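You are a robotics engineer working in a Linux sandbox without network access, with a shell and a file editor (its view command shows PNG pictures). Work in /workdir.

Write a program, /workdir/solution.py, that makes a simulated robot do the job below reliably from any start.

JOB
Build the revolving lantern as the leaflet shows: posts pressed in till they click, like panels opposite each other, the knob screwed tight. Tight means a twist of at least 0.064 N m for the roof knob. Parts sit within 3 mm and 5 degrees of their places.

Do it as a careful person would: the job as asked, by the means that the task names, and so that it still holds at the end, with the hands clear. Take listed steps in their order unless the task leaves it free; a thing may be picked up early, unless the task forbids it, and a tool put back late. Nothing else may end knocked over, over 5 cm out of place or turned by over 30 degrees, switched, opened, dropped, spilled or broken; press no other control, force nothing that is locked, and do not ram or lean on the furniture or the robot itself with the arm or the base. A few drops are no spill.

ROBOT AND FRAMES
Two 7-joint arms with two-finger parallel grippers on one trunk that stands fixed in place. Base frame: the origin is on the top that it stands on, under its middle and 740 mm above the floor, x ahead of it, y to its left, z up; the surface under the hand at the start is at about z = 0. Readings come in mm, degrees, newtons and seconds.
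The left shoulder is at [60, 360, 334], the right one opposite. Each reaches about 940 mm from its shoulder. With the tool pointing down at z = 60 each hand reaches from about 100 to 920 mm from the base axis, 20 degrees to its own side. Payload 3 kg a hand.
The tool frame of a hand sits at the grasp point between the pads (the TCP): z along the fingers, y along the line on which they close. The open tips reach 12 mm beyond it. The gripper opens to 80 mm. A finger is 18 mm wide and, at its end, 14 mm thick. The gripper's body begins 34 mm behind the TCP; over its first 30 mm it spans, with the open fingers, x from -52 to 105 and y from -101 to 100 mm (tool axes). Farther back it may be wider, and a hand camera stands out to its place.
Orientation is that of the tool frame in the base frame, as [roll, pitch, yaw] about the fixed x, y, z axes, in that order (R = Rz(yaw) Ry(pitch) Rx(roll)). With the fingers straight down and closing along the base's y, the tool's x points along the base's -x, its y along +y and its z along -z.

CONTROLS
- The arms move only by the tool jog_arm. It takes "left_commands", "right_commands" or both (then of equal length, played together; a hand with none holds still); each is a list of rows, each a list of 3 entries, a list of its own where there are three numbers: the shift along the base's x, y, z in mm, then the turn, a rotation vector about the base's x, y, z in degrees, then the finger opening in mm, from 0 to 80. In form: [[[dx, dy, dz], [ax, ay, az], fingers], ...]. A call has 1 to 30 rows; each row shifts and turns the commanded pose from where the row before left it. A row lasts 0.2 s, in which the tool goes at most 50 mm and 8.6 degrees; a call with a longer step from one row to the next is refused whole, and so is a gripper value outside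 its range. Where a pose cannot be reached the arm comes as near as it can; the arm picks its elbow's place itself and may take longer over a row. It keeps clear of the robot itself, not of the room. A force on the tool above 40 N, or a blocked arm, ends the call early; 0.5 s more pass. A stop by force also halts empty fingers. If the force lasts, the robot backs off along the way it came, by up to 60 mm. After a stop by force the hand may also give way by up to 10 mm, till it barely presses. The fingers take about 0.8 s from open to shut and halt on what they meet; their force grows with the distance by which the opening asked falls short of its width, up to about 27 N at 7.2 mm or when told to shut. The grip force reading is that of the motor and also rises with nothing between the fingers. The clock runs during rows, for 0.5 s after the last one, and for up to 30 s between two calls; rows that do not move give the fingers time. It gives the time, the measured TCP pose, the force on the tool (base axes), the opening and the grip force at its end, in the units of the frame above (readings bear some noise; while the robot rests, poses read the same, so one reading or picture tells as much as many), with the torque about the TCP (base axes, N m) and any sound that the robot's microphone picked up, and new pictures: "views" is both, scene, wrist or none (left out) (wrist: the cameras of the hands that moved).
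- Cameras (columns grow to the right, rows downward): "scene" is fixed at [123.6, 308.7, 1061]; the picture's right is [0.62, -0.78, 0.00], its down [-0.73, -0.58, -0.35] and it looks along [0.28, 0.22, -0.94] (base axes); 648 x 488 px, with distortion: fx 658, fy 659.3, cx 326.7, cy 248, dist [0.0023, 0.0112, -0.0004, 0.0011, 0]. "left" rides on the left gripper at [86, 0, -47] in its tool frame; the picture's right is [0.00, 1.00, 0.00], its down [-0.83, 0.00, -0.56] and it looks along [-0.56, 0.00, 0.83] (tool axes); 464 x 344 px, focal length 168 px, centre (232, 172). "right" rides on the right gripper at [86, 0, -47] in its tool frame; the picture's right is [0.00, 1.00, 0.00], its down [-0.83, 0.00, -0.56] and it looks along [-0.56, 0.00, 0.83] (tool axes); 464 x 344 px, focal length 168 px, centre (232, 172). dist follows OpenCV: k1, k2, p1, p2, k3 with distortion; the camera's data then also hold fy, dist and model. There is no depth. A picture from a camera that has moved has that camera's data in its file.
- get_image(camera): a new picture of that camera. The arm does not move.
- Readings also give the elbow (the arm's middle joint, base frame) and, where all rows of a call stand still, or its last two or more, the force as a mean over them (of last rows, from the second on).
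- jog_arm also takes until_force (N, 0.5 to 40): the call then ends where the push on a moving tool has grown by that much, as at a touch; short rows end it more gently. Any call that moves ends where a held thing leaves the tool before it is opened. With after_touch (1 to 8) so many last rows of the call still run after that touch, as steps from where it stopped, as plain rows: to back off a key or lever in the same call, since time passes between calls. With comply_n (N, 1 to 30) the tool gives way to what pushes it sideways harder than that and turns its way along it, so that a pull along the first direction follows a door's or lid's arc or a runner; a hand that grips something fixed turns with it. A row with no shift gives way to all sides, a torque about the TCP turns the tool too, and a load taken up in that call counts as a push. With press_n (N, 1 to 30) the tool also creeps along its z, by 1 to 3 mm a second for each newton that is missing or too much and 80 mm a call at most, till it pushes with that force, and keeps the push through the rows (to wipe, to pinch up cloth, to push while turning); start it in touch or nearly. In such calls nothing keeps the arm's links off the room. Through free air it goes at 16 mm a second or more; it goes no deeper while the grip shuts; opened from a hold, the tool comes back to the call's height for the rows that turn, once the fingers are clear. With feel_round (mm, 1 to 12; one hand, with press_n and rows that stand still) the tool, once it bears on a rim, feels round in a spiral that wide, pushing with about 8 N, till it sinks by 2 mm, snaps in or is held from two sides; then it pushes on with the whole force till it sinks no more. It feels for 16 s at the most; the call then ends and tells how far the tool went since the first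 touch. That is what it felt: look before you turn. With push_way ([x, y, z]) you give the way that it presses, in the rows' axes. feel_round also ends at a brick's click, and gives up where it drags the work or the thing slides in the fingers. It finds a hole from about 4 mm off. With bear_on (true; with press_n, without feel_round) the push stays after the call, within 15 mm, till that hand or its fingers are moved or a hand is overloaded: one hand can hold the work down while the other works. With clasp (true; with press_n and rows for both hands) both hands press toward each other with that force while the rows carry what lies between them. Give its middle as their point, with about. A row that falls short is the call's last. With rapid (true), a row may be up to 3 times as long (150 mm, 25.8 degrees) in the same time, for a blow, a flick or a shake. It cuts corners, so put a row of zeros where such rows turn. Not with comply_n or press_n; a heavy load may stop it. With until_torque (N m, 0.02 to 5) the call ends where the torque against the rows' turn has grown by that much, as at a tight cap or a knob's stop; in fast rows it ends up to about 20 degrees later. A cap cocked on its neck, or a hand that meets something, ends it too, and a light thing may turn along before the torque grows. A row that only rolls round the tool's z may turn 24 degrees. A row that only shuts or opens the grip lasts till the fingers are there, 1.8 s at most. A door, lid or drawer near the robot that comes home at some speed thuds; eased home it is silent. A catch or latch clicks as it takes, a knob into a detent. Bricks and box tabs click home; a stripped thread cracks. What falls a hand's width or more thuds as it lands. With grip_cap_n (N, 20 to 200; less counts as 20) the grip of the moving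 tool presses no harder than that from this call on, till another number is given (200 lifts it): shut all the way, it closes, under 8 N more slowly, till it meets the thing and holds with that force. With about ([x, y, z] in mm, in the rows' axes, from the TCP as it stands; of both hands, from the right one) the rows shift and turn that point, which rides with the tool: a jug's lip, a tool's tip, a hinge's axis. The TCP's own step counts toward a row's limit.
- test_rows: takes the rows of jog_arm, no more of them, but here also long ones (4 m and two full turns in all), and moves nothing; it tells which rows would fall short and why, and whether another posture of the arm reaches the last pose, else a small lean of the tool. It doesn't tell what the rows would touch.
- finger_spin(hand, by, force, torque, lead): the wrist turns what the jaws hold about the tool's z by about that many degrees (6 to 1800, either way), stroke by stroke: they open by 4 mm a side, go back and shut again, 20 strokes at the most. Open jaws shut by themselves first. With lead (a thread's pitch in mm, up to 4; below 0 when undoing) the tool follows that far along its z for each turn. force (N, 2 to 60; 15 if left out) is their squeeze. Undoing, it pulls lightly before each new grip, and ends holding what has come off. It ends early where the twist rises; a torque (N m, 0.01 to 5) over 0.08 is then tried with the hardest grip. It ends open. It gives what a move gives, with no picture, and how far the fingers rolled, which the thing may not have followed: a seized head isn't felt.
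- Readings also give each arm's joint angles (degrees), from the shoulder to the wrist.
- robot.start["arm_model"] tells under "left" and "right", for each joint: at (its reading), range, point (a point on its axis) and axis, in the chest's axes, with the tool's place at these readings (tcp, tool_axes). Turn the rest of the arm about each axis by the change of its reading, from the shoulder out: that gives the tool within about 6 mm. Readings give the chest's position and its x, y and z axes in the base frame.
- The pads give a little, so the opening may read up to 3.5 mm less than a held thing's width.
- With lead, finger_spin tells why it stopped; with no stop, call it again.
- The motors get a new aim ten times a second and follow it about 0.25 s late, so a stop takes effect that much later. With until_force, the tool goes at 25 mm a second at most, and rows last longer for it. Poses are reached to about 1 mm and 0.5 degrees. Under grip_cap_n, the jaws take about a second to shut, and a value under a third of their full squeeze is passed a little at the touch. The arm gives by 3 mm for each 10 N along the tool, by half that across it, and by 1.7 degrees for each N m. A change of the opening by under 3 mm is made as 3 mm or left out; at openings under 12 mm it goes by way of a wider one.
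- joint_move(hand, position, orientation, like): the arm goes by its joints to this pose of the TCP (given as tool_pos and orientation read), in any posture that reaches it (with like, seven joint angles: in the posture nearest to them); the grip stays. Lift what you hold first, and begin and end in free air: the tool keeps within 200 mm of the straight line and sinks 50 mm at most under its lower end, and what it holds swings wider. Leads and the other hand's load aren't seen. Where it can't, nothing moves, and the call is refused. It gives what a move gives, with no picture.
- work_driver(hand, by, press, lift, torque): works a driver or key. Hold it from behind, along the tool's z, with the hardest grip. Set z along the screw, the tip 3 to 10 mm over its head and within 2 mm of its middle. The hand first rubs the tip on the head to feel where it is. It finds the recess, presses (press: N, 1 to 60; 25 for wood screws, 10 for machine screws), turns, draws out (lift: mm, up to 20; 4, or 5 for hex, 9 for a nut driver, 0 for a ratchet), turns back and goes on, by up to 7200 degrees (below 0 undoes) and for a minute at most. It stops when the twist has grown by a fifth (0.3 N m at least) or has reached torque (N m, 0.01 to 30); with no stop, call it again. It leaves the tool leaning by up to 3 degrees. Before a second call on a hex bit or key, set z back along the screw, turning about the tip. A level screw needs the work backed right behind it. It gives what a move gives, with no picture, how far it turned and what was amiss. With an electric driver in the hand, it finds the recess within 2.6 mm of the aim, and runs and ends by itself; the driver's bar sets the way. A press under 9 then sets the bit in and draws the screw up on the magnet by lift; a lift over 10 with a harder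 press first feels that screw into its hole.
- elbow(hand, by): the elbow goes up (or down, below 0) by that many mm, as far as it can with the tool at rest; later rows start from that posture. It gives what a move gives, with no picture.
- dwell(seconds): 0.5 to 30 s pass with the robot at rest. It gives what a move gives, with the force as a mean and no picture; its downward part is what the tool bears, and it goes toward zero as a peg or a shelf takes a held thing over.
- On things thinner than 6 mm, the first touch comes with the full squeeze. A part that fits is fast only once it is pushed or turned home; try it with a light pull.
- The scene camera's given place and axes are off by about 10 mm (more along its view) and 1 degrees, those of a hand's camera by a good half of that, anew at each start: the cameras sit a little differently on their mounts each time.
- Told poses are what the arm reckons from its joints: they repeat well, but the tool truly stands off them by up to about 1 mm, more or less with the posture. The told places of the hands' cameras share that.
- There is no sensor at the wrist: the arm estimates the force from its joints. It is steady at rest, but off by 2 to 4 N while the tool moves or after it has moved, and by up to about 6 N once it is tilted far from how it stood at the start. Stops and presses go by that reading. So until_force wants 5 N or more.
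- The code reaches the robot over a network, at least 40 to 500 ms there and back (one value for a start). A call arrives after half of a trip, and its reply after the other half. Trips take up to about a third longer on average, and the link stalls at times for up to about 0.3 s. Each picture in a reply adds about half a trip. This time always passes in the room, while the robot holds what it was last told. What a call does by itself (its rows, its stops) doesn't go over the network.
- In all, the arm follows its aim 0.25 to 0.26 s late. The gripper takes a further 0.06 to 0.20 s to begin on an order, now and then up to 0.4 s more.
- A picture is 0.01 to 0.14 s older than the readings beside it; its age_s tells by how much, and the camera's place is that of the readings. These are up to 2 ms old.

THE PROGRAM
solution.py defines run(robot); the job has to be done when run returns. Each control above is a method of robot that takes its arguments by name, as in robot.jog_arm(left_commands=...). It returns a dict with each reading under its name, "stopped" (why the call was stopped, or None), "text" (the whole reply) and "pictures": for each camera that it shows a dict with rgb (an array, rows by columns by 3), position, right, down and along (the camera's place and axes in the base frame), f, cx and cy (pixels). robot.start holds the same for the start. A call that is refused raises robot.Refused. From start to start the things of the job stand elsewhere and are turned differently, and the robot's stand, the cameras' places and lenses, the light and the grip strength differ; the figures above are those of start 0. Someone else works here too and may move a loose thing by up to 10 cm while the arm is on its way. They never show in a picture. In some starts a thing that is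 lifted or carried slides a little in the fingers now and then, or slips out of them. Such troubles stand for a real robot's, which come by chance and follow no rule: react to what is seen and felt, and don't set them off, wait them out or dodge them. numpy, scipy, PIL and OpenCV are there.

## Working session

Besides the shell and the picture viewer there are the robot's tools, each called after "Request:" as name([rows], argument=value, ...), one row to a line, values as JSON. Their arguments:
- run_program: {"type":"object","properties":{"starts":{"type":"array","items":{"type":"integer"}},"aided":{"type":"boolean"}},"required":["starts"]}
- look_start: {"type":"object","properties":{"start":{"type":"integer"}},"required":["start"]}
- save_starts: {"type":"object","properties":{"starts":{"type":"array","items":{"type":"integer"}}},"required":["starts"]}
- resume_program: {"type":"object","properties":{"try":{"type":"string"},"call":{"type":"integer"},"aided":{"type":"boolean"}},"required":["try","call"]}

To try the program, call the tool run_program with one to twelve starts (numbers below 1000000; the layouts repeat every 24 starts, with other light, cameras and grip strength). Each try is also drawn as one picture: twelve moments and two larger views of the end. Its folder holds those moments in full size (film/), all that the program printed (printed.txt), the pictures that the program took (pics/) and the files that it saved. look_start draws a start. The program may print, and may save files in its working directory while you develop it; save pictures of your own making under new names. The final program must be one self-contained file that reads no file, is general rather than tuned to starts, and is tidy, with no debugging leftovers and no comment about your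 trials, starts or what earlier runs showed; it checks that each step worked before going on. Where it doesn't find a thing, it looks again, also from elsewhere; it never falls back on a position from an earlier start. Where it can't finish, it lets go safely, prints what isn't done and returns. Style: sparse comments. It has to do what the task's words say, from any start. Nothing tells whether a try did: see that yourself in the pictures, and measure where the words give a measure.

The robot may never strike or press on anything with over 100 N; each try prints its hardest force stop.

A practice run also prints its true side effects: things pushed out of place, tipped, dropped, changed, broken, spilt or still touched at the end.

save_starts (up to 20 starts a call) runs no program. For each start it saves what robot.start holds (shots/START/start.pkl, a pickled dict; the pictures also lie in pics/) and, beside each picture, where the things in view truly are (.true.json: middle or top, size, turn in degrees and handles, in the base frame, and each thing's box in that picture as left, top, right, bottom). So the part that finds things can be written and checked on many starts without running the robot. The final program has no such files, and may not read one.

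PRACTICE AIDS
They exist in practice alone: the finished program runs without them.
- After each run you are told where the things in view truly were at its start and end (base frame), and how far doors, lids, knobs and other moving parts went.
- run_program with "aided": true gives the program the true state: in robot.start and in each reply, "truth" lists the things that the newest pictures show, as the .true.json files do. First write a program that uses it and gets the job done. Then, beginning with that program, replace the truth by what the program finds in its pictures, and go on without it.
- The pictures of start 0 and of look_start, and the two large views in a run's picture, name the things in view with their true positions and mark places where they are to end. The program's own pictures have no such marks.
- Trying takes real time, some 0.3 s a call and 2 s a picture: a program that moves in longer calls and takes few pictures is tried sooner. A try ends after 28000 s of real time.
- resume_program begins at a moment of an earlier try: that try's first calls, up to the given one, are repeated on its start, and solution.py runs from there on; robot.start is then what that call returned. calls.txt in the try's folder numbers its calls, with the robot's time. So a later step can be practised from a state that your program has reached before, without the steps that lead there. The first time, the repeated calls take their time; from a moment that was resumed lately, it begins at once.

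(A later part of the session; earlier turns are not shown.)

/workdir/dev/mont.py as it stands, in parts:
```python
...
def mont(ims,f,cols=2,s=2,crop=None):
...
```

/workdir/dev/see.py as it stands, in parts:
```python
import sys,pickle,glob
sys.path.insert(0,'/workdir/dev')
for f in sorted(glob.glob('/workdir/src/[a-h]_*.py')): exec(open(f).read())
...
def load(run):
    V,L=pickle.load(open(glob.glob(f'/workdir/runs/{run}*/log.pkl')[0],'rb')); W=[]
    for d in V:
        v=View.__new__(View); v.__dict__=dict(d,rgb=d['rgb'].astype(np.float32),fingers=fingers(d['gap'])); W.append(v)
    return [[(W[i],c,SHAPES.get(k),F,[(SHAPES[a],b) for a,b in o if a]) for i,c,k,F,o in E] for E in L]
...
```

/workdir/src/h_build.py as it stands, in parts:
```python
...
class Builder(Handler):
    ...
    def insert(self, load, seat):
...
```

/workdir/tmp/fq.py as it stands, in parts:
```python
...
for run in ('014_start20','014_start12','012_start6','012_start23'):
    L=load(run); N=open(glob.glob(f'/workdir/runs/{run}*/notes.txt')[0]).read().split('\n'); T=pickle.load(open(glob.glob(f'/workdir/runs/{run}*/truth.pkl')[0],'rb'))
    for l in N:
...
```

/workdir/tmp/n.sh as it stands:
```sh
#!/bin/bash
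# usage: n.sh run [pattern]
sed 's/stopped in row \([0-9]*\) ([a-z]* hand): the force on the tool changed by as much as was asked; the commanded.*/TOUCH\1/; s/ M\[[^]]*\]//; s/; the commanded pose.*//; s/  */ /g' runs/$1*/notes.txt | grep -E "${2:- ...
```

Request:
run_program(starts=[3,14,22,8], aided=true)

```text
start 3: the program ran to its end; ended at 548 s after 317 calls; force stops 0; side effects: lt panel0 is still touched; picture: runs/017_start3/film.png
truly, at the start (base frame, mm): lantern base middle [241.0, -12.0, 11.0], turned -99.0 degrees; red lantern panel middle [375.0, 475.0, 59.0], turned -82.0 degrees; yellow lantern panel middle [454.0, 486.0, 59.0], turned -82.0 degrees; red lantern panel middle [415.0, 480.0, 59.0], turned -82.0 degrees; yellow lantern panel middle [494.0, 492.0, 59.0], turned -82.0 degrees; round lamp middle [162.0, 435.0, 12.0], turned -45.0 degrees; brass spindle middle [238.0, 353.0, 56.0], turned -89.0 degrees; picture drum middle [413.0, 24.0, 29.0], turned 158.0 degrees; top frame middle [210.0, 216.0, 6.0], turned 0.0 degrees; lantern roof middle [386.0, 194.0, 36.0], turned 174.0 degrees; grooved post middle [418.0, 357.0, 75.0], turned -89.0 degrees; grooved post middle [373.0, 356.0, 75.0], turned -89.0 degrees; grooved post middle [328.0, 355.0, 75.0], turned -89.0 degrees; grooved post middle [283.0, 354.0, 75.0], turned -89.0 degrees; roof knob middle [319.0, 421.0, 13.0], turned -117.0 degrees; lantern leaflet middle [629.0, 195.0, 133.0], turned -94.0 degrees
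truly, at the end (base frame, mm): lantern base middle [247.0, -19.0, 11.0], turned -112.0 degrees; red lantern panel middle [287.0, -73.0, 214.0], turned -108.0 degrees; yellow lantern panel middle [456.0, 493.0, 59.0], turned -78.0 degrees; red lantern panel middle [415.0, 483.0, 59.0], turned -78.0 degrees; yellow lantern panel middle [494.0, 499.0, 59.0], turned -78.0 degrees; round lamp middle [247.0, -20.0, 26.0], turned 158.0 degrees; brass spindle middle [247.0, -20.0, 72.0], turned 101.0 degrees; picture drum middle [401.0, -86.0, 29.0], turned 125.0 degrees; top frame middle [210.0, 216.0, 6.0], turned 0.0 degrees; lantern roof middle [386.0, 194.0, 36.0], turned 174.0 degrees; grooved post middle [277.0, -90.0, 78.0], turned -112.0 degrees; grooved post middle [318.0, 10.0, 78.0], turned -22.0 degrees; grooved post middle [218.0, 51.0, 78.0], turned -113.0 degrees; grooved post middle [177.0, -49.0, 78.0], turned -112.0 degrees; roof knob middle [319.0, 421.0, 13.0], turned -117.0 degrees; bronze bush middle [305.0, -150.0, 11.0], turned -90.0 degrees

start 14: the program ran to its end; ended at 654 s after 417 calls; force stops 0; side effects: none; picture: runs/017_start14/film.png
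truly, at the start (base frame, mm): lantern base middle [216.0, 210.0, 11.0], turned -136.0 degrees; red lantern panel middle [415.0, 691.0, 59.0], turned -102.0 degrees; yellow lantern panel middle [493.0, 673.0, 59.0], turned -102.0 degrees; red lantern panel middle [454.0, 682.0, 59.0], turned -102.0 degrees; yellow lantern panel middle [532.0, 665.0, 59.0], turned -102.0 degrees; round lamp middle [156.0, 655.0, 12.0], turned 98.0 degrees; brass spindle middle [171.0, 573.0, 56.0], turned -89.0 degrees; picture drum middle [429.0, 146.0, 29.0], turned -67.0 degrees; top frame middle [268.0, 440.0, 6.0], turned 169.0 degrees; lantern roof middle [440.0, 380.0, 36.0], turned -178.0 degrees; grooved post middle [351.0, 576.0, 75.0], turned -89.0 degrees; grooved post middle [306.0, 575.0, 75.0], turned -89.0 degrees; grooved post middle [261.0, 574.0, 75.0], turned -89.0 degrees; grooved post middle [216.0, 574.0, 75.0], turned -89.0 degrees; roof knob middle [490.0, 513.0, 13.0], turned -102.0 degrees; feed guide middle [421.0, -45.0, 46.0], turned -90.0 degrees
truly, at the end (base frame, mm): lantern roof middle [404.0, 176.0, 172.0], turned 134.0 degrees; roof knob middle [497.0, 511.0, 12.0], turned -17.0 degrees; panel holder middle [477.0, 679.0, 11.0], turned -100.0 degrees; lantern leaflet middle [646.0, 323.0, 133.0], turned -91.0 degrees; post holder middle [261.0, 574.0, 10.0], turned 91.0 degrees; steel gear middle [340.0, -505.0, 9.0], turned -81.0 degrees; steel gear middle [245.0, -505.0, 9.0], turned -90.0 degrees

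start 22: the program ran to its end; ended at 115 s after 74 calls; force stops 0; side effects: lt lamp is still touched; picture: runs/017_start22/film.png
truly, at the start (base frame, mm): lantern base middle [199.0, -163.0, 11.0], turned -6.0 degrees; red lantern panel middle [445.0, 248.0, 59.0], turned -77.0 degrees; yellow lantern panel middle [523.0, 266.0, 59.0], turned -77.0 degrees; red lantern panel middle [484.0, 257.0, 59.0], turned -77.0 degrees; yellow lantern panel middle [562.0, 274.0, 59.0], turned -77.0 degrees; round lamp middle [294.0, 300.0, 12.0], turned -159.0 degrees; brass spindle middle [162.0, 234.0, 56.0], turned -93.0 degrees; picture drum middle [481.0, -171.0, 29.0], turned 165.0 degrees; top frame middle [179.0, 65.0, 6.0], turned -37.0 degrees; lantern roof middle [430.0, 28.0, 36.0], turned -91.0 degrees; grooved post middle [342.0, 225.0, 75.0], turned -93.0 degrees; grooved post middle [297.0, 228.0, 75.0], turned -93.0 degrees; grooved post middle [252.0, 230.0, 75.0], turned -93.0 degrees; grooved post middle [207.0, 232.0, 75.0], turned -93.0 degrees; roof knob middle [226.0, 323.0, 13.0], turned -6.0 degrees; lantern leaflet middle [644.0, -36.0, 133.0], turned -93.0 degrees
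truly, at the end (base frame, mm): lantern base middle [199.0, -163.0, 11.0], turned -6.0 degrees; red lantern panel middle [445.0, 248.0, 59.0], turned -77.0 degrees; yellow lantern panel middle [523.0, 266.0, 59.0], turned -77.0 degrees; red lantern panel middle [484.0, 257.0, 59.0], turned -77.0 degrees; yellow lantern panel middle [562.0, 274.0, 59.0], turned -77.0 degrees; round lamp middle [198.0, -164.0, 73.0], turned -165.0 degrees; brass spindle middle [162.0, 234.0, 56.0], turned -93.0 degrees; picture drum middle [481.0, -171.0, 29.0], turned 165.0 degrees; top frame middle [179.0, 65.0, 6.0], turned -37.0 degrees; lantern roof middle [430.0, 28.0, 36.0], turned -91.0 degrees; grooved post middle [342.0, 225.0, 75.0], turned -93.0 degrees; grooved post middle [297.0, 228.0, 75.0], turned -93.0 degrees; grooved post middle [252.0, 230.0, 75.0], turned -93.0 degrees; grooved post middle [207.0, 232.0, 75.0], turned -93.0 degrees; roof knob middle [226.0, 323.0, 13.0], turned -6.0 degrees; bronze bush middle [235.0, -300.0, 11.0], turned -90.0 degrees

start 8: the program ran to its end; ended at 654 s after 384 calls; force stops 0; side effects: lt panel3 is still touched; picture: runs/017_start8/film.png
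truly, at the start (base frame, mm): lantern base middle [292.0, 107.0, 11.0], turned 95.0 degrees; red lantern panel middle [246.0, 593.0, 59.0], turned -93.0 degrees; yellow lantern panel middle [326.0, 588.0, 59.0], turned -93.0 degrees; red lantern panel middle [286.0, 590.0, 59.0], turned -93.0 degrees; yellow lantern panel middle [366.0, 586.0, 59.0], turned -93.0 degrees; round lamp middle [199.0, 473.0, 12.0], turned 167.0 degrees; brass spindle middle [304.0, 482.0, 56.0], turned -94.0 degrees; picture drum middle [454.0, 146.0, 29.0], turned 160.0 degrees; top frame middle [245.0, 339.0, 6.0], turned 5.0 degrees; lantern roof middle [447.0, 341.0, 36.0], turned -89.0 degrees; grooved post middle [483.0, 468.0, 75.0], turned -94.0 degrees; grooved post middle [439.0, 471.0, 75.0], turned -94.0 degrees; grooved post middle [394.0, 475.0, 75.0], turned -94.0 degrees; grooved post middle [349.0, 478.0, 75.0], turned -94.0 degrees; lantern leaflet middle [635.0, 261.0, 133.0], turned -88.0 degrees; feed guide middle [421.0, -145.0, 46.0], turned -90.0 degrees
truly, at the end (base frame, mm): lantern base middle [277.0, 92.0, 11.0], turned 107.0 degrees; red lantern panel middle [292.0, 39.0, 76.0], turned -162.0 degrees; yellow lantern panel middle [327.0, 107.0, 76.0], turned -73.0 degrees; red lantern panel middle [260.0, 142.0, 76.0], turned -163.0 degrees; yellow lantern panel middle [227.0, 74.0, 196.0], turned -80.0 degrees; round lamp middle [276.0, 90.0, 26.0], turned 28.0 degrees; brass spindle middle [275.0, 93.0, 72.0], turned 64.0 degrees; picture drum middle [274.0, 94.0, 87.0], turned 175.0 degrees; top frame middle [245.0, 339.0, 6.0], turned 5.0 degrees; lantern roof middle [447.0, 341.0, 36.0], turned -89.0 degrees; grooved post middle [344.0, 56.0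, 78.0], turned -73.0 degrees; grooved post middle [312.0, 159.0, 78.0], turned -163.0 degrees; grooved post middle [241.0, 24.0, 78.0], turned -73.0 degrees; grooved post middle [209.0, 127.0, 78.0], turned -73.0 degrees; bronze bush middle [235.0, -50.0, 11.0], turned -90.0 degrees; bronze bush middle [305.0, -50.0, 11.0], turned -90.0 degrees
```

```bash
cd /workdir; tmp/n.sh 017_start3 "==|MISS|LOST|FOUND|SLID|EXC|Fail|leaning|felt|JOINT|short l|short r|truth pic|clicked" 170; echo; tmp/n.sh 017_start22 "." 220 | tail -14
```

```text
== left 14.42 tilt 47 yaw -135 [0. 0.] 
SLID [ 0.86 0.02 -0.76] [-0.92 0.53 -0.09]
== right 7.35 tilt 12 yaw -19 [ 0.35 -0.83] 
SLID [ 2.63 -0.17 0.6 ] [ 0.25 -2.82 -0.02]
MISS spindle 16.07
SLID [ 0.39 0.12 -0.8 ] [ 0.33 0.73 -0.02]
MISS spindle 16.52
SLID [ 0.92 -0.09 -1.25] [-0.05 0.65 -0. ]
MISS spindle 17.41
#40 leaning spindle [ 0.36 0.16 0.17 0.12 -0.76 -0. ] 0.89
== right 1.85 tilt 12 yaw -22 [0. 0.] 
 truth picture drum [240.0, -11.0, 87.0] 2.00 0 [58.0, 116.0]
#50 leaning drum [ 0.81 0.42 0.04 0.16 -0.62 0. ] 0.82
== left 0.45 tilt 0 yaw -179 [0. 0.] 
clicked True
== right 0.88 tilt 0 yaw -179 [0. 0.] 
clicked True
== right 1.10 tilt 0 yaw -179 [0. 0.] 
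clicked True
== right 3.29 tilt 0 yaw 1 [0. 0.] 
clicked True
 truth picture drum [240.0, -12.0, 87.0] 1.00 0 [58.0, 116.0]
#91 leaning drum [-0.42 0.83 0.07 0.67 0.24 0. ] 0.92
== left 4.40 tilt 0 yaw 98 [0. 0.] 
SLID [3.62 0.05 1.81] [ 0.39 5.54 -0.17]
MISS panel 98.66
SLID [-0.18 0.1 -1.38] [-0.6 -0.51 -0.16]
SLID [-0.4 -0.29 -3.91] [0.34 0.18 0.01]
felt 125.45 l t451 [296.2 -28.2 223.8] F[-0.1 0.9 2.2] gap 3.1/30 the left tool went since the first touch: [1.2, 2.5, -7.3] | stopped in row 4 (left hand): it sank and b
MISS panel 103.45
SLID [3.18 0.2 8.66] [ 0.8 6.11 -0.96]
SLID [ 2.12 -0.05 -0.54] [ 0.1 3.51 -0.09]
felt 113.81 l t471 [297.9 -30.7 221.2] F[-0.5 1.8 1.4] gap 3.1/30 the left tool went since the first touch: [2.2, 1.7, -12.2] | stopped in row 4 (left hand): it sank and 
MISS panel 91.81
SLID [ 1.78 -0.05 -3.08] [ 0.88 2.78 -0.37]
SLID [ 2.26 -0.13 -0.81] [ 0.26 0.62 -0.03]
SLID [2.16 0.03 2.91] [ 0.43 -0.75 -0.24]
felt 116.48 l t495 [287.9 -41. 225. ] F[2.8 1. 6.6] gap 3.1/31 the left tool went since the first touch: [-5.8, 1.1, -5.6]
MISS panel 94.48
SLID [ 1.98 -0.06 -2.42] [-0.52 -5.05 -0.01]
SLID [ 0.74 -0.07 -2.18] [-1.08 -4.39 0.32]
SLID [ 1.75 0.27 11.66] [-0.97 3.5 0.52]
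felt 106.77 l t521 [296.8 -46.6 222.9] F[-1.3 3.9 6.7] gap 3.1/30 the left tool went since the first touch: [1.1, 1.2, -1.9]
MISS panel 84.77
SLID [ 0.28 -0.05 -7.33] [ 0.64 -0.75 -0.34]
SLID [ 1.38 -0.1 -2.97] [ 0.23 -1.7 -0.19]
felt 119.03 l t547 [293.4 -51.5 225.2] F[-0.4 1.9 6.2] gap 3.1/30 the left tool went since the first touch: [-0.3, 1.7, -1.7]
MISS panel 97.03
EXC ue_survey(); d.build()
 raise Failed("the %s does not go into its place" % kind)
<run_path>.Failed: the panel does not go into its place

#4 refit lamp [ 0.17 0.45 0.74 -0.01 0. -0. ] 0.93
down [ 0.64 0.32 -0.38] r t101 [295.2 301.5 23.9] F[ 0.8 -2. 1.1] gap 51.9/0 
shut r t102 [295.2 301.5 24. ] F[ 1. -2. 1.2] gap 35.0/37 
SLID [ 2.77 0.17 -2.08] [ 0.08 -1.89 -0.02]
#5 held lamp [ 2.77 0.17 -2.08 0.08 -1.89 -0.02] 0.68
#6 lantern [ 0.11 0. -0.24 -0.01 0. 0.03] 0.93
short r t115 [ 199.1 -161.9 85.3] F[ 1.8 -0.5 0.2] gap 35.0/38 right hand out of reach, approached as far as the arm can: row 1 (row 1: the arm would meet the robot's body; short by 10.0 mm and 1.0 degrees)
EXC ad, seat, arm.tool[:3, :2] @ offset * (1, 1, 0))
 File "solution.py", line 1120, in lower
 self.settle(arm, goal(height), look=True, step=12)
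 ~~~~~~~~~~~^^^^^^^^^^^^^^^^^^^^^^^^^^^^^^^^^^^^^^^
 File "solution.py", line 843, in settle
 raise Failed("the %s hand could not get to %s" % (arm.hand, goal[:3, 3].round()))
<run_path>.Failed: the right hand could not get to [ 198. -163. 55.]
```

```bash
cd /workdir; tmp/n.sh 017_start3 "." 150 | sed -n '/leaning drum \[-0.42/,$p' | head -32; python3 dev/see.py 017_start3 94f,95f,98f,100f 4 480
```

```text
#91 leaning drum [-0.42 0.83 0.07 0.67 0.24 0. ] 0.92
== left 4.40 tilt 0 yaw 98 [0. 0.] 
#92 refit panel [-0.69 -1.99 -0.1 0. 0.26 2.45] 0.88
#93 refit panel [ 1.34 0.63 -0.69 0.24 -1.05 1.43] 0.72
down [-0.15 0.21 -0.5 ] l t423 [374.5 473.1 105.7] F[-1.4 0.3 1.2] gap 17.9/0 
shut l t424 [374.5 473.1 105.7] F[-1.2 0.3 1.1] gap 3.1/30 
#94 held panel [ 0.01 0.04 -0.48 -0.34 -0.23 0.02] 0.84
#95 lantern [-0.57 0.23 -0.22 -0. -0.04 0.04] 0.81
#96 held panel [ 1.04 -0.06 -1.09 -0.15 0.21 0.04] 0.86
#97 lantern [ 0.19 0.25 0.07 0.04 -0.02 0.07] 0.84
SLID [3.62 0.05 1.81] [ 0.39 5.54 -0.17]
#98 held panel [ 3.59 0.07 -1.19 0.38 0.54 -0.19] 0.90
#99 lantern [ 0.04 -0.04 -0.03 0. -0.05 -0.01] 0.85
off [-11.6 -0.21 112.73] [-0.46 5.22 0.19]
in 120.66 l t439 [294.3 -21.9 224.2] F[-0.5 1.5 2. ] gap 3.1/30 TOUCH5
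MISS panel 98.66
SLID [-0.18 0.1 -1.38] [-0.6 -0.51 -0.16]
#100 held panel [-0.38 0.07 -4.38 -0.6 -0.51 -0.16] 0.85
#101 lantern [ 0.9 -1.64 0.4 -0.02 -0.02 -0.93] 0.51
#102 held panel [ 0.38 0.01 -0.9 -0.07 -0.5 -0.21] 0.87
#103 lantern [ 1.2 -2.46 -0.32 -0. 0.01 -2.38] 0.81
SLID [-0.4 -0.29 -3.91] [0.34 0.18 0.01]
#104 held panel [-0.07 -0.32 0.07 0.34 0.18 0.01] 0.84
#105 lantern [-0.04 -2.47 1.31 -0.03 0. 0.41] 0.48
off [ -1.82 -0.85 116.61] [-0.12 0.19 -0.67]
in 133.04 l t447 [295.5 -31.2 231.3] F[-0.5 1.5 4.6] gap 3.1/30 TOUCH5
felt 125.45 l t451 [296.2 -28.2 223.8] F[-0.1 0.9 2.2] gap 3.1/30 the left tool went since the first touch: [1.2, 2.5, -7.3] | stopped in row 4 (left 
MISS panel 103.45
#106 held panel [ 0.56 -0.14 0.01 0.34 0.6 -0.53] 0.69
#107 lantern [ 0.31 1.78 -1.22 0. -0.03 -0.68] 0.85
SLID [3.18 0.2 8.66] [ 0.8 6.11 -0.96]
#108 held panel [ 1.58 0.41 -5.24 0.76 1.11 -0.99] 0.69
```

View /workdir/tmp/a.png

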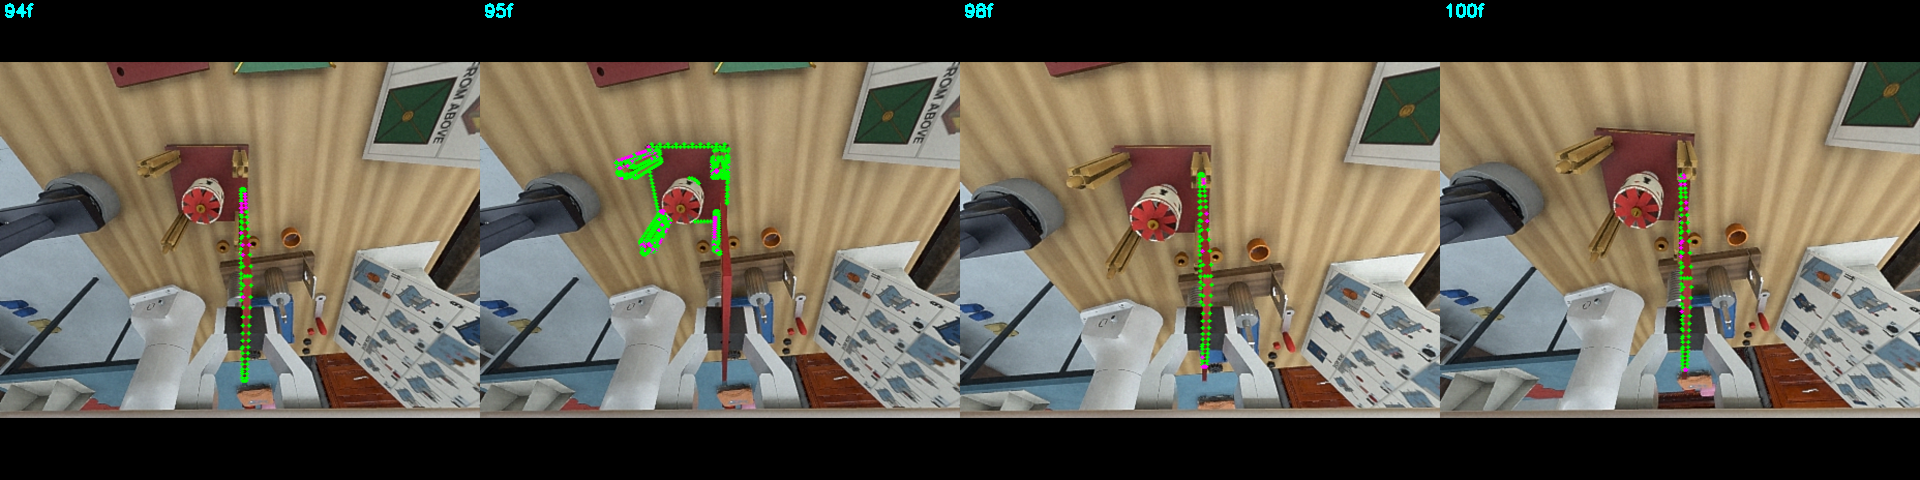

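```bash
cd /workdir; tmp/n.sh 017_start8 "==|MISS|LOST|FOUND|SLID|EXC|Fail|leaning|felt|JOINT|short l|short r|truth pic|clicked" 130 | head -60; cat > tmp/q4.py <<'E'
import sys; sys.path.insert(0,'/workdir/dev')
from see import *
import re
ims=[]
for run in sys.argv[1:]:
    L=load(run); idx=[int(m) for m in re.findall(r'#(\d+) held panel',open(glob.glob(f'/workdir/runs/{run}*/notes.txt')[0]).read())]
    for i in idx[:12]:
        v=L[i][0][0]; im=cv2.resize(v.rgb[70:344,214:250,::-1].astype(np.uint8),None,fx=2.2,fy=3,interpolation=cv2.INTER_CUBIC); cv2.putText(im,str(i),(2,14),0,0.5,(255,255,0),1); ims.append(im)
cv2.imwrite('/workdir/tmp/a.png',np.hstack(ims))
E
python3 tmp/q4.py 017_start8 017_start14
```

```text
== left 10.26 tilt 18 yaw -143 [ 0.81 -0.39] 
SLID [ 1.33 0.2 -0.92] [-0.04 0.1 0.02]
== left 7.95 tilt 24 yaw -84 [0. 0.] 
SLID [-2.07 0.01 2.09] [-0.56 -2.68 -0.11]
SLID [ 1.4 0.12 -2.05] [0.95 2.58 0.23]
SLID [-3.06 0.15 2.5 ] [-0.13 -0.96 -0.02]
#22 leaning spindle [-0.57 0.22 0.06 -1.45 0.9 -0. ] 0.85
== left 0.87 tilt 0 yaw -20 [0. 0.] 
 truth picture drum [292.0, 108.0, 87.0] 165.00 0 [58.0, 116.0]
#32 leaning drum [-0.15 0.7 0.94 -0.62 0.51 -0. ] 0.68
== left 0.25 tilt 0 yaw 176 [0. 0.] 
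clicked True
== left 0.28 tilt 0 yaw 176 [0. 0.] 
LOST post l t258 [439.2 471.5 254.1] F[-0.7 -1.6 -0.9] gap 0.0/27 stopped in row 5 (left hand): the held thing left the tool
FOUND post [439.0, 471.0, 75.0] -94.00 0 [6.0, 143.0] was [439.62 470.78 0. ]
== left 0.28 tilt 0 yaw 176 [0. 0.] 
clicked True
== left 0.50 tilt 0 yaw 176 [0. 0.] 
clicked True
== left 4.02 tilt 35 yaw 176 [0. 0.] 
clicked True
 truth picture drum [290.0, 108.0, 87.0] 165.00 0 [58.0, 116.0]
#75 leaning drum [ 0.3 0.32 0.25 -1.69 -0.08 -0. ] 0.74
== left 5.15 tilt 10 yaw -93 [0. 0.] 
== left 5.17 tilt 10 yaw -93 [0. 0.] 
== left 4.10 tilt 0 yaw 87 [0. 0.] 
FOUND panel [328.0, 587.0, 59.0] -96.00 5 [5.0, 113.0] was [325.94 585.79 4.9 ]
== left 4.10 tilt 0 yaw 84 [0. 0.] 
SLID [-1.08 0.07 -2.69] [-0.05 5.35 0.67]
== left 3.92 tilt 0 yaw 87 [0. 0.] 
FOUND panel [368.0, 583.0, 59.0] -98.00 5 [5.0, 113.0] was [370.6 581.19 5. ]
== left 3.92 tilt 0 yaw 82 [0. 0.] 
FOUND panel [368.0, 583.0, 59.0] -98.00 5 [5.0, 113.0] was [374.66 585.51 5. ]
== left 3.92 tilt 0 yaw 82 [0. 0.] 
SLID [ 3.78 0.05 -0.58] [0.31 3.33 0.58]
SLID [ 2.31 0.05 -0.74] [-0.07 1.68 -0.07]
MISS panel 111.05
SLID [ 0.43 0.1 -0.21] [-0.16 -5.76 -0.01]
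felt 127.86 l t573 [238.6 86.8 227.5] F[ 1. -0.6 6.5] gap 3.2/35 the left tool went since the first touch: [0.5, -2.1, -3.5]
MISS panel 105.86
SLID [ 1.15 -0.01 -0.81] [-0.15 5.66 -0.1 ]
felt 51.74 l t596 [232.7 85.9 150.4] F[-0.8 -3.5 0. ] gap 3.2/35 the left tool went since the first touch: [-2.8, 1.8, -79.8]
MISS panel 29.74
SLID [-0.89 -0.09 -2.62] [0.03 0.17 0.08]
SLID [ 0.59 -0.14 0.68] [0.25 3.34 0.19]
felt 132.13 l t622 [228.8 77.1 228.9] F[ 0.9 -6. 6.5] gap 3.2/35 the left tool went since the first touch: [-5.2, -0.1, -1.4]
MISS panel 110.13
SLID [ 0.49 0.02 -3.31] [-0.13 -4.39 -0.03]
MISS panel 118.10
SLID [-0.28 0.01 3.12] [-0.06 4.97 0.03]
felt 132.05 l t652 [228.4 73.1 228.8] F[-2.6 3.9 9.4] gap 3.2/35 the left tool went since the first touch: [0.8, -0.7, -1.5]
MISS panel 110.05
EXC ~~~~~~~^^
 raise Failed("the %s does not go into its place" % kind)
<run_path>.Failed: the panel does not go into its place
```

View /workdir/tmp/a.png

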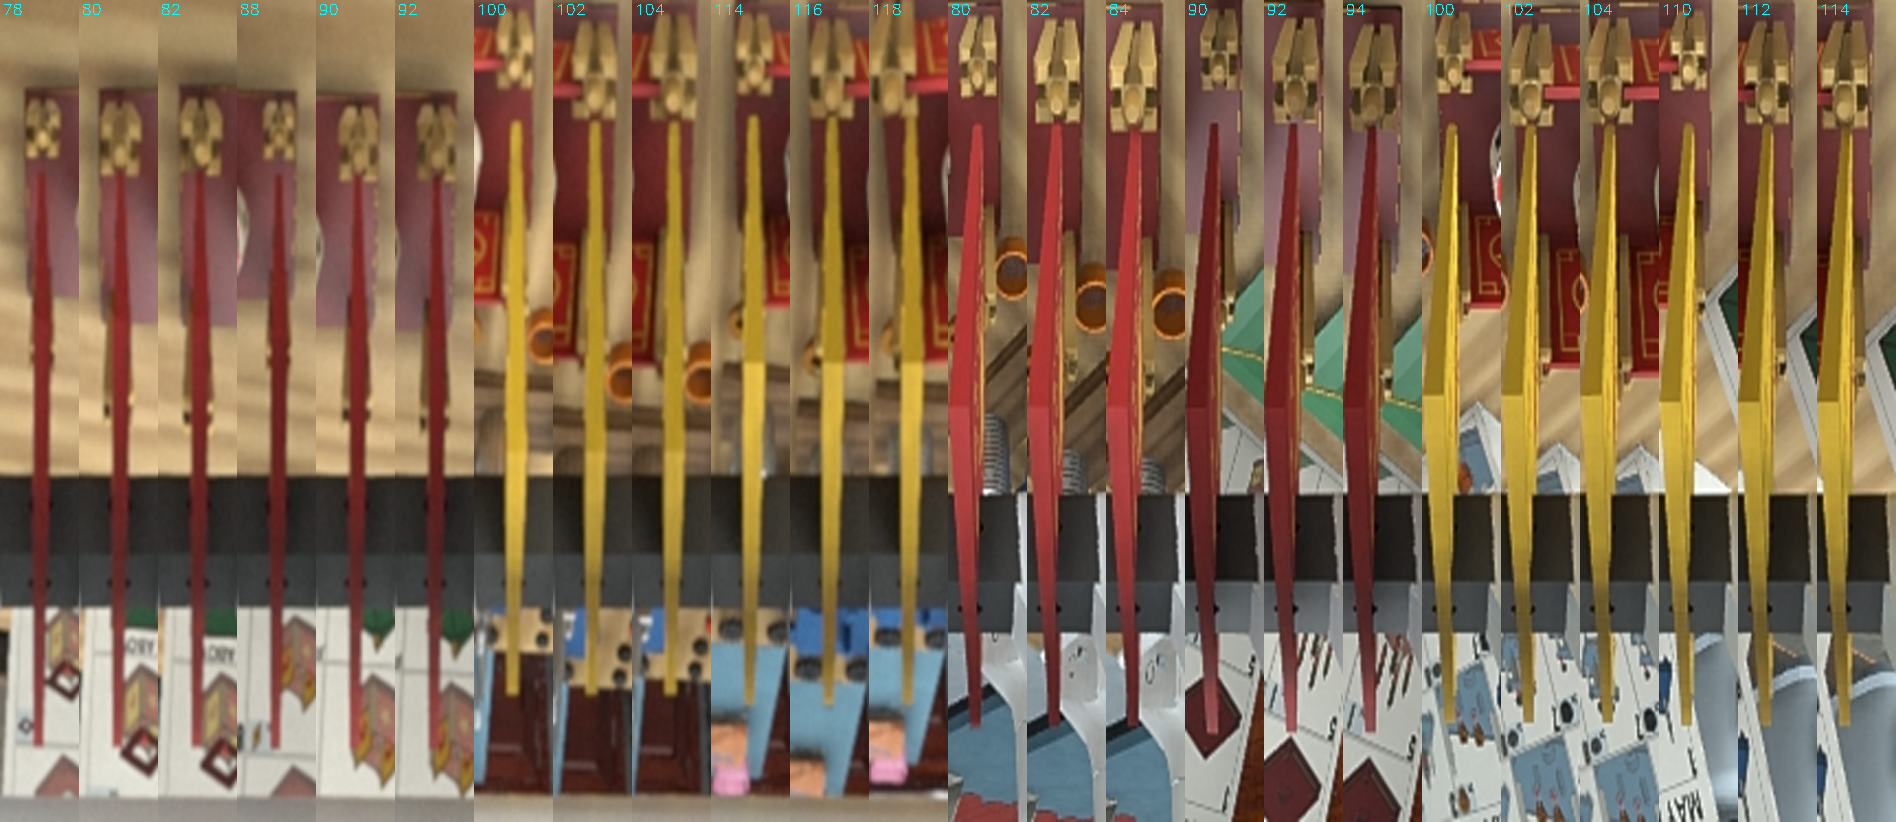

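```bash
cd /workdir; tmp/n.sh 017_start3 "." 120 | sed -n '/== right 7.35/,/leaning spindle/p' | grep -v lantern; python3 dev/see.py 017_start3 15,16,18,20,22,28,34,38 8 240
```

```text
== right 7.35 tilt 12 yaw -19 [ 0.35 -0.83] 
#13 refit spindle [ 1.25 -0.51 -0.1 0.12 0.34 0. ] 0.95
#14 refit spindle [-2.54 2.14 -0.34 0.57 0.81 -0.01] 0.90
down [-0. 0.91 -0.1 ] r t164 [239.7 352.1 107.7] F[-0.2 -1.9 0.4] gap 25.8/0 
shut r t165 [239.7 352.1 107.6] F[-0.2 -2.2 0.3] gap 2.8/30 
#15 held spindle [ 0.13 -0.32 0.25 0.13 -0.37 -0.04] 0.91
SLID [ 2.63 -0.17 0.6 ] [ 0.25 -2.82 -0.02]
#17 held spindle [ 1.89 -0.16 -2.31 0.25 2.18 -0.01] 0.93
#19 held spindle [ 0.08 -0.01 -0.1 0.01 -0. -0. ] 0.87
off [-0.3 0.72 20.85] [-0.04 -0.04 -0.12]
in 36.07 r t181 [242.8 -11.5 141.2] F[ 0.5 -2.6 -1.1] gap 3.1/30 TOUCH4
MISS spindle 16.07
SLID [ 0.39 0.12 -0.8 ] [ 0.33 0.73 -0.02]
#21 held spindle [ 0.39 0.12 -0.8 0.33 0.73 -0.02] 0.96
#23 held spindle [ 0.18 -0.01 -0.02 0.06 -0.06 -0.02] 0.89
#25 held spindle [ 0.09 0.07 -0.04 0.05 0.3 -0.01] 0.93
off [ 1.23 1.01 21.77] [ 0.53 -0.59 -0.2 ]
in 36.52 r t186 [242.6 -10.7 141. ] F[ 1. -0.6 2.7] gap 3.1/30 TOUCH3
MISS spindle 16.52
#27 held spindle [ 0.12 -0.04 -0.25 -0.04 0.81 0.01] 0.90
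SLID [ 0.92 -0.09 -1.25] [-0.05 0.65 -0. ]
#29 held spindle [ 0.92 -0.09 -1.25 -0.05 0.65 -0. ] 0.90
#31 held spindle [ 0.1 -0.03 -0.08 -0.09 -0.03 0.03] 0.90
off [ 0.86 0.84 21.46] [-0.09 -0.03 0.21]
in 37.41 r t192 [242.7 -11.3 140.8] F[ 2.3 -0.6 1.4] gap 3.1/30 TOUCH3
MISS spindle 17.41
#33 held spindle [ 0.21 0.04 -0.18 0.16 0.7 -0.05] 0.86
#35 held spindle [ 0.32 0.07 0.25 0.05 0.64 -0.01] 0.81
#37 held spindle [ 0.22 0.09 -0.16 0.02 0.91 0. ] 0.89
off [ 0.08 -0.89 20.91] [ 0.3 -0.27 0.16]
in 19.27 r t198 [245. -10.2 122.6] F[ 0.5 -2.2 3.2] gap 3.1/30 TOUCH7
 truth brass spindle [240.0, -12.0, 72.0] 127.00 0 [20.0, 124.0]
#40 leaning spindle [ 0.36 0.16 0.17 0.12 -0.76 -0. ] 0.89
```

```bash
cd /workdir; python3 - <<'E'
import sys; sys.path.insert(0,'/workdir/dev')
from see import *
L=load('017_start3'); ims=[]
for i in (90,92,100,108,114,120,126,132):
    if i<len(L): ims.append((str(i),L[i][0][0].rgb[:,:,::-1].astype(np.uint8).copy()))
mont(ims,'/workdir/tmp/a.png',4,1)
E
grep -n -i "moved\|someone" runs/017_start3/calls.txt runs/017_start3/printed.txt | head -5; head -c 600 runs/017_start3/calls.txt; tmp/n.sh 017_start14 "==|MISS|LOST|FOUND|SLID|EXC|Fail|leaning|felt|JOINT|short l|short r|truth pic|clicked|drag" 130 | tail -42
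```

```text
1 1.0 s jog_arm
2 2.1 s jog_arm
3 2.1 s test_rows
4 8.2 s jog_arm
5 9.2 s jog_arm
6 9.2 s test_rows
7 11.7 s jog_arm
8 13.6 s jog_arm
9 13.7 s test_rows
10 17.0 s jog_arm
11 18.9 s jog_arm
12 19.0 s test_rows
13 22.1 s jog_arm
14 24.0 s jog_arm
15 24.2 s test_rows
16 24.3 s test_rows
17 26.5 s jog_arm
18 27.6 s elbow
19 29.2 s jog_arm
20 29.3 s test_rows
21 29.4 s test_rows
22 33.4 s jog_arm
23 35.0 s jog_arm
24 35.1 s test_rows
25 35.2 s test_rows
26 39.1 s jog_arm
27 40.7 s jog_arm
28 40.8 s test_rows
29 47.5 s jog_arm
30 54.1 s jog_arm
31 55.0 s jog_arm
32 56.1 s elbow
33 57.1 s jog_arm
34 == left 3.08 tilt 34 yaw -82 [0. 0.] 
== left 5.50 tilt 44 yaw -39 [0. 0.] 
SLID [ 0.15 0.4 -2.54] [-0.28 1.87 -0.11]
SLID [-0.21 0.07 0.05] [-0.14 0.15 -0.06]
#22 leaning spindle [-0.2 -0.66 0.04 -0.6 0.17 0. ] 0.67
== right 1.05 tilt 0 yaw 153 [0. 0.] 
 truth picture drum [217.0, 210.0, 87.0] -45.00 0 [58.0, 116.0]
#32 leaning drum [ 0.17 0.14 0.38 -0.2 -0.26 -0. ] 0.78
== left 2.21 tilt 10 yaw -179 [0. 0.] 
clicked True
dragged [404. 176.] l t265 [479.7 175.1 117.1] F[ 0.6 0.5 -3.6] gap 18.0/23 
== left 0.51 tilt 0 yaw -179 [0. 0.] 
clicked True
== left 1.76 tilt 10 yaw -179 [0. 0.] 
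clicked True
== left 4.15 tilt 35 yaw -179 [0. 0.] 
clicked True
 truth picture drum [407.0, 179.0, 87.0] -45.00 3 [56.0, 118.0]
#73 leaning drum [ 0.26 0.3 0.51 -2.2 2.45 -0. ] 0.96
== left 3.20 tilt 3 yaw 134 [0. 0.] 
#74 leaning drum [ 0.52 -0.09 0.27 -2.95 2.36 0. ] 0.85
#75 leaning drum [ 1.14 0.09 0.01 -2.78 1.83 -0. ] 0.81
 truth picture drum [404.0, 175.0, 87.0] -45.00 0 [58.0, 116.0]
#77 leaning drum [ 0.42 -0.12 0.46 0.21 -0.76 -0. ] 0.72
== left 4.10 tilt 0 yaw 78 [0. 0.] 
== left 4.16 tilt 0 yaw 78 [0. 0.] 
== left 4.10 tilt 0 yaw 78 [0. 0.] 
== left 3.25 tilt 0 yaw 78 [0. 0.] 
== left 3.11 tilt 20 yaw 169 [0. 0.] 
== left 0.00 tilt 0 yaw 92 [0. 0.] 
== left 6.65 tilt 40 yaw 78 [0. 0.] 
== stand 22.00 [404. 416. 18.6]
LOST knob l t649 [492.1 517.5 40.4] F[ 3.3 -0.6 9.2] gap 0.0/17 
FOUND knob [497.0, 511.0, 12.0] -17.00 97 [-8.0, 32.0] was [493.71 530.22 0. ]
EXC f")[0].seat @ flat(z=61)])
 elif t['tilt']>15: raise Failed('fallen '+thing.kind)
<run_path>.Failed: fallen knob
```

View /workdir/tmp/a.png

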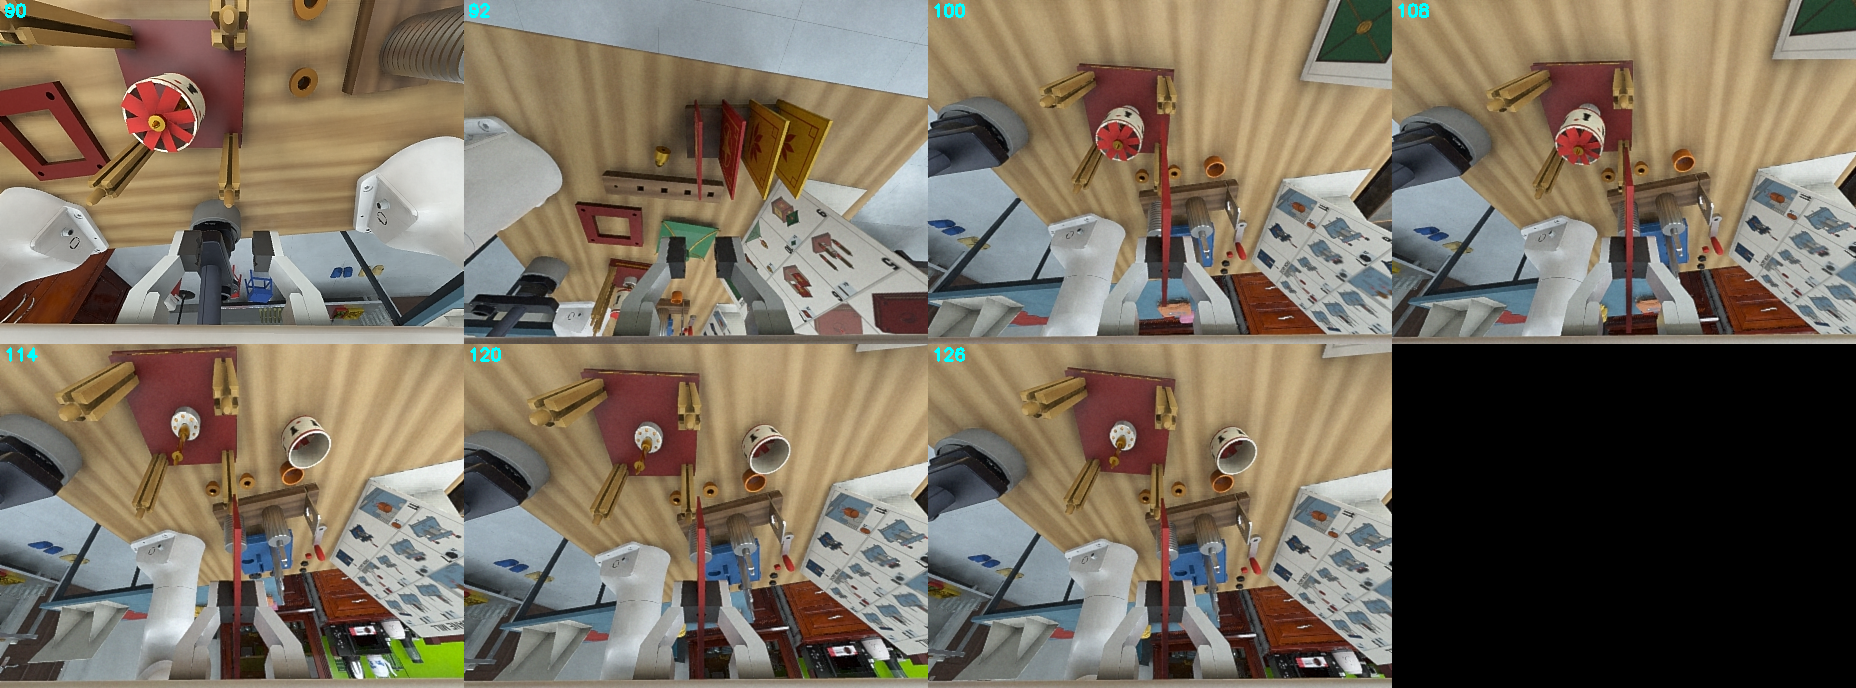

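```bash
cd /workdir; tmp/n.sh 017_start14 "." 200 | tail -24; N=$(grep -o "^#[0-9]* refit knob" runs/017_start14/notes.txt | grep -o "[0-9]*" | tr '\n' ' '); set -- $N; python3 dev/see.py 017_start14 $1r,$1,$2r,$2 4 400
```

```text
press 135.96 l t633 [404. 176.1 191.9] F[1.3 1.5 7.6] gap 21.4/24 
eased 135.95 l t634 [404. 176.1 191.9] F[1.9 0.7 0.3] gap 21.4/23 
 truth lantern base [404.0, 176.0, 11.0] -136.00 0 [0.0, 22.0]
 truth lantern roof [404.0, 176.0, 172.0] 134.00 0 [136.0, 208.0]
#136 lantern [ 0.39 -0.25 -1.56 0. 0.04 0.21] 0.95
#137 refit roof [ 0.13 -0.09 -0.14 -0.01 0.02 0.17] 0.96
seat roof 0.96 [-0.15 -0.03 -0.14] [ 0.02 -0. 0.17]
== left 6.65 tilt 40 yaw 78 [0. 0.] 
== stand 22.00 [404. 416. 18.6]
#138 refit knob [-0.54 0.19 -0.14 -0. 0. 4.8 ] 0.80
#139 refit knob [-0.12 -0.04 -0.09 -0. 0. -0.22] 0.85
down [ 13. -0.23 -16.7 ] l t648 [490.1 518.3 36.9] F[2.6 0.4 0.2] gap 44.5/0 TOUCH2
shut l t649 [492.1 517.5 40.4] F[ 3.3 -0.6 9.2] gap 0.0/17 
LOST knob l t649 [492.1 517.5 40.4] F[ 3.3 -0.6 9.2] gap 0.0/17 
FOUND knob [497.0, 511.0, 12.0] -17.00 97 [-8.0, 32.0] was [493.71 530.22 0. ]
EXC f")[0].seat @ flat(z=61)])
 ~~~~~~~~~~~~^^^^^^^^^^^^^^^^^^^^^^^^^^^^^^^^^^^^^^^^^^^^^^^^^^^^^^^^^^^^^^^^^^^
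 File "solution.py", line 1181, in install
 self.find(lost.thing)
 ~~~~~~~~~^^^^^^^^^^^^
 File "solution.py", line 1380, in true_find
 elif t['tilt']>15: raise Failed('fallen '+thing.kind)
 ^^^^^^^^^^^^^^^^^^^^^^^^^^^^^^^^^^
<run_path>.Failed: fallen knob
```

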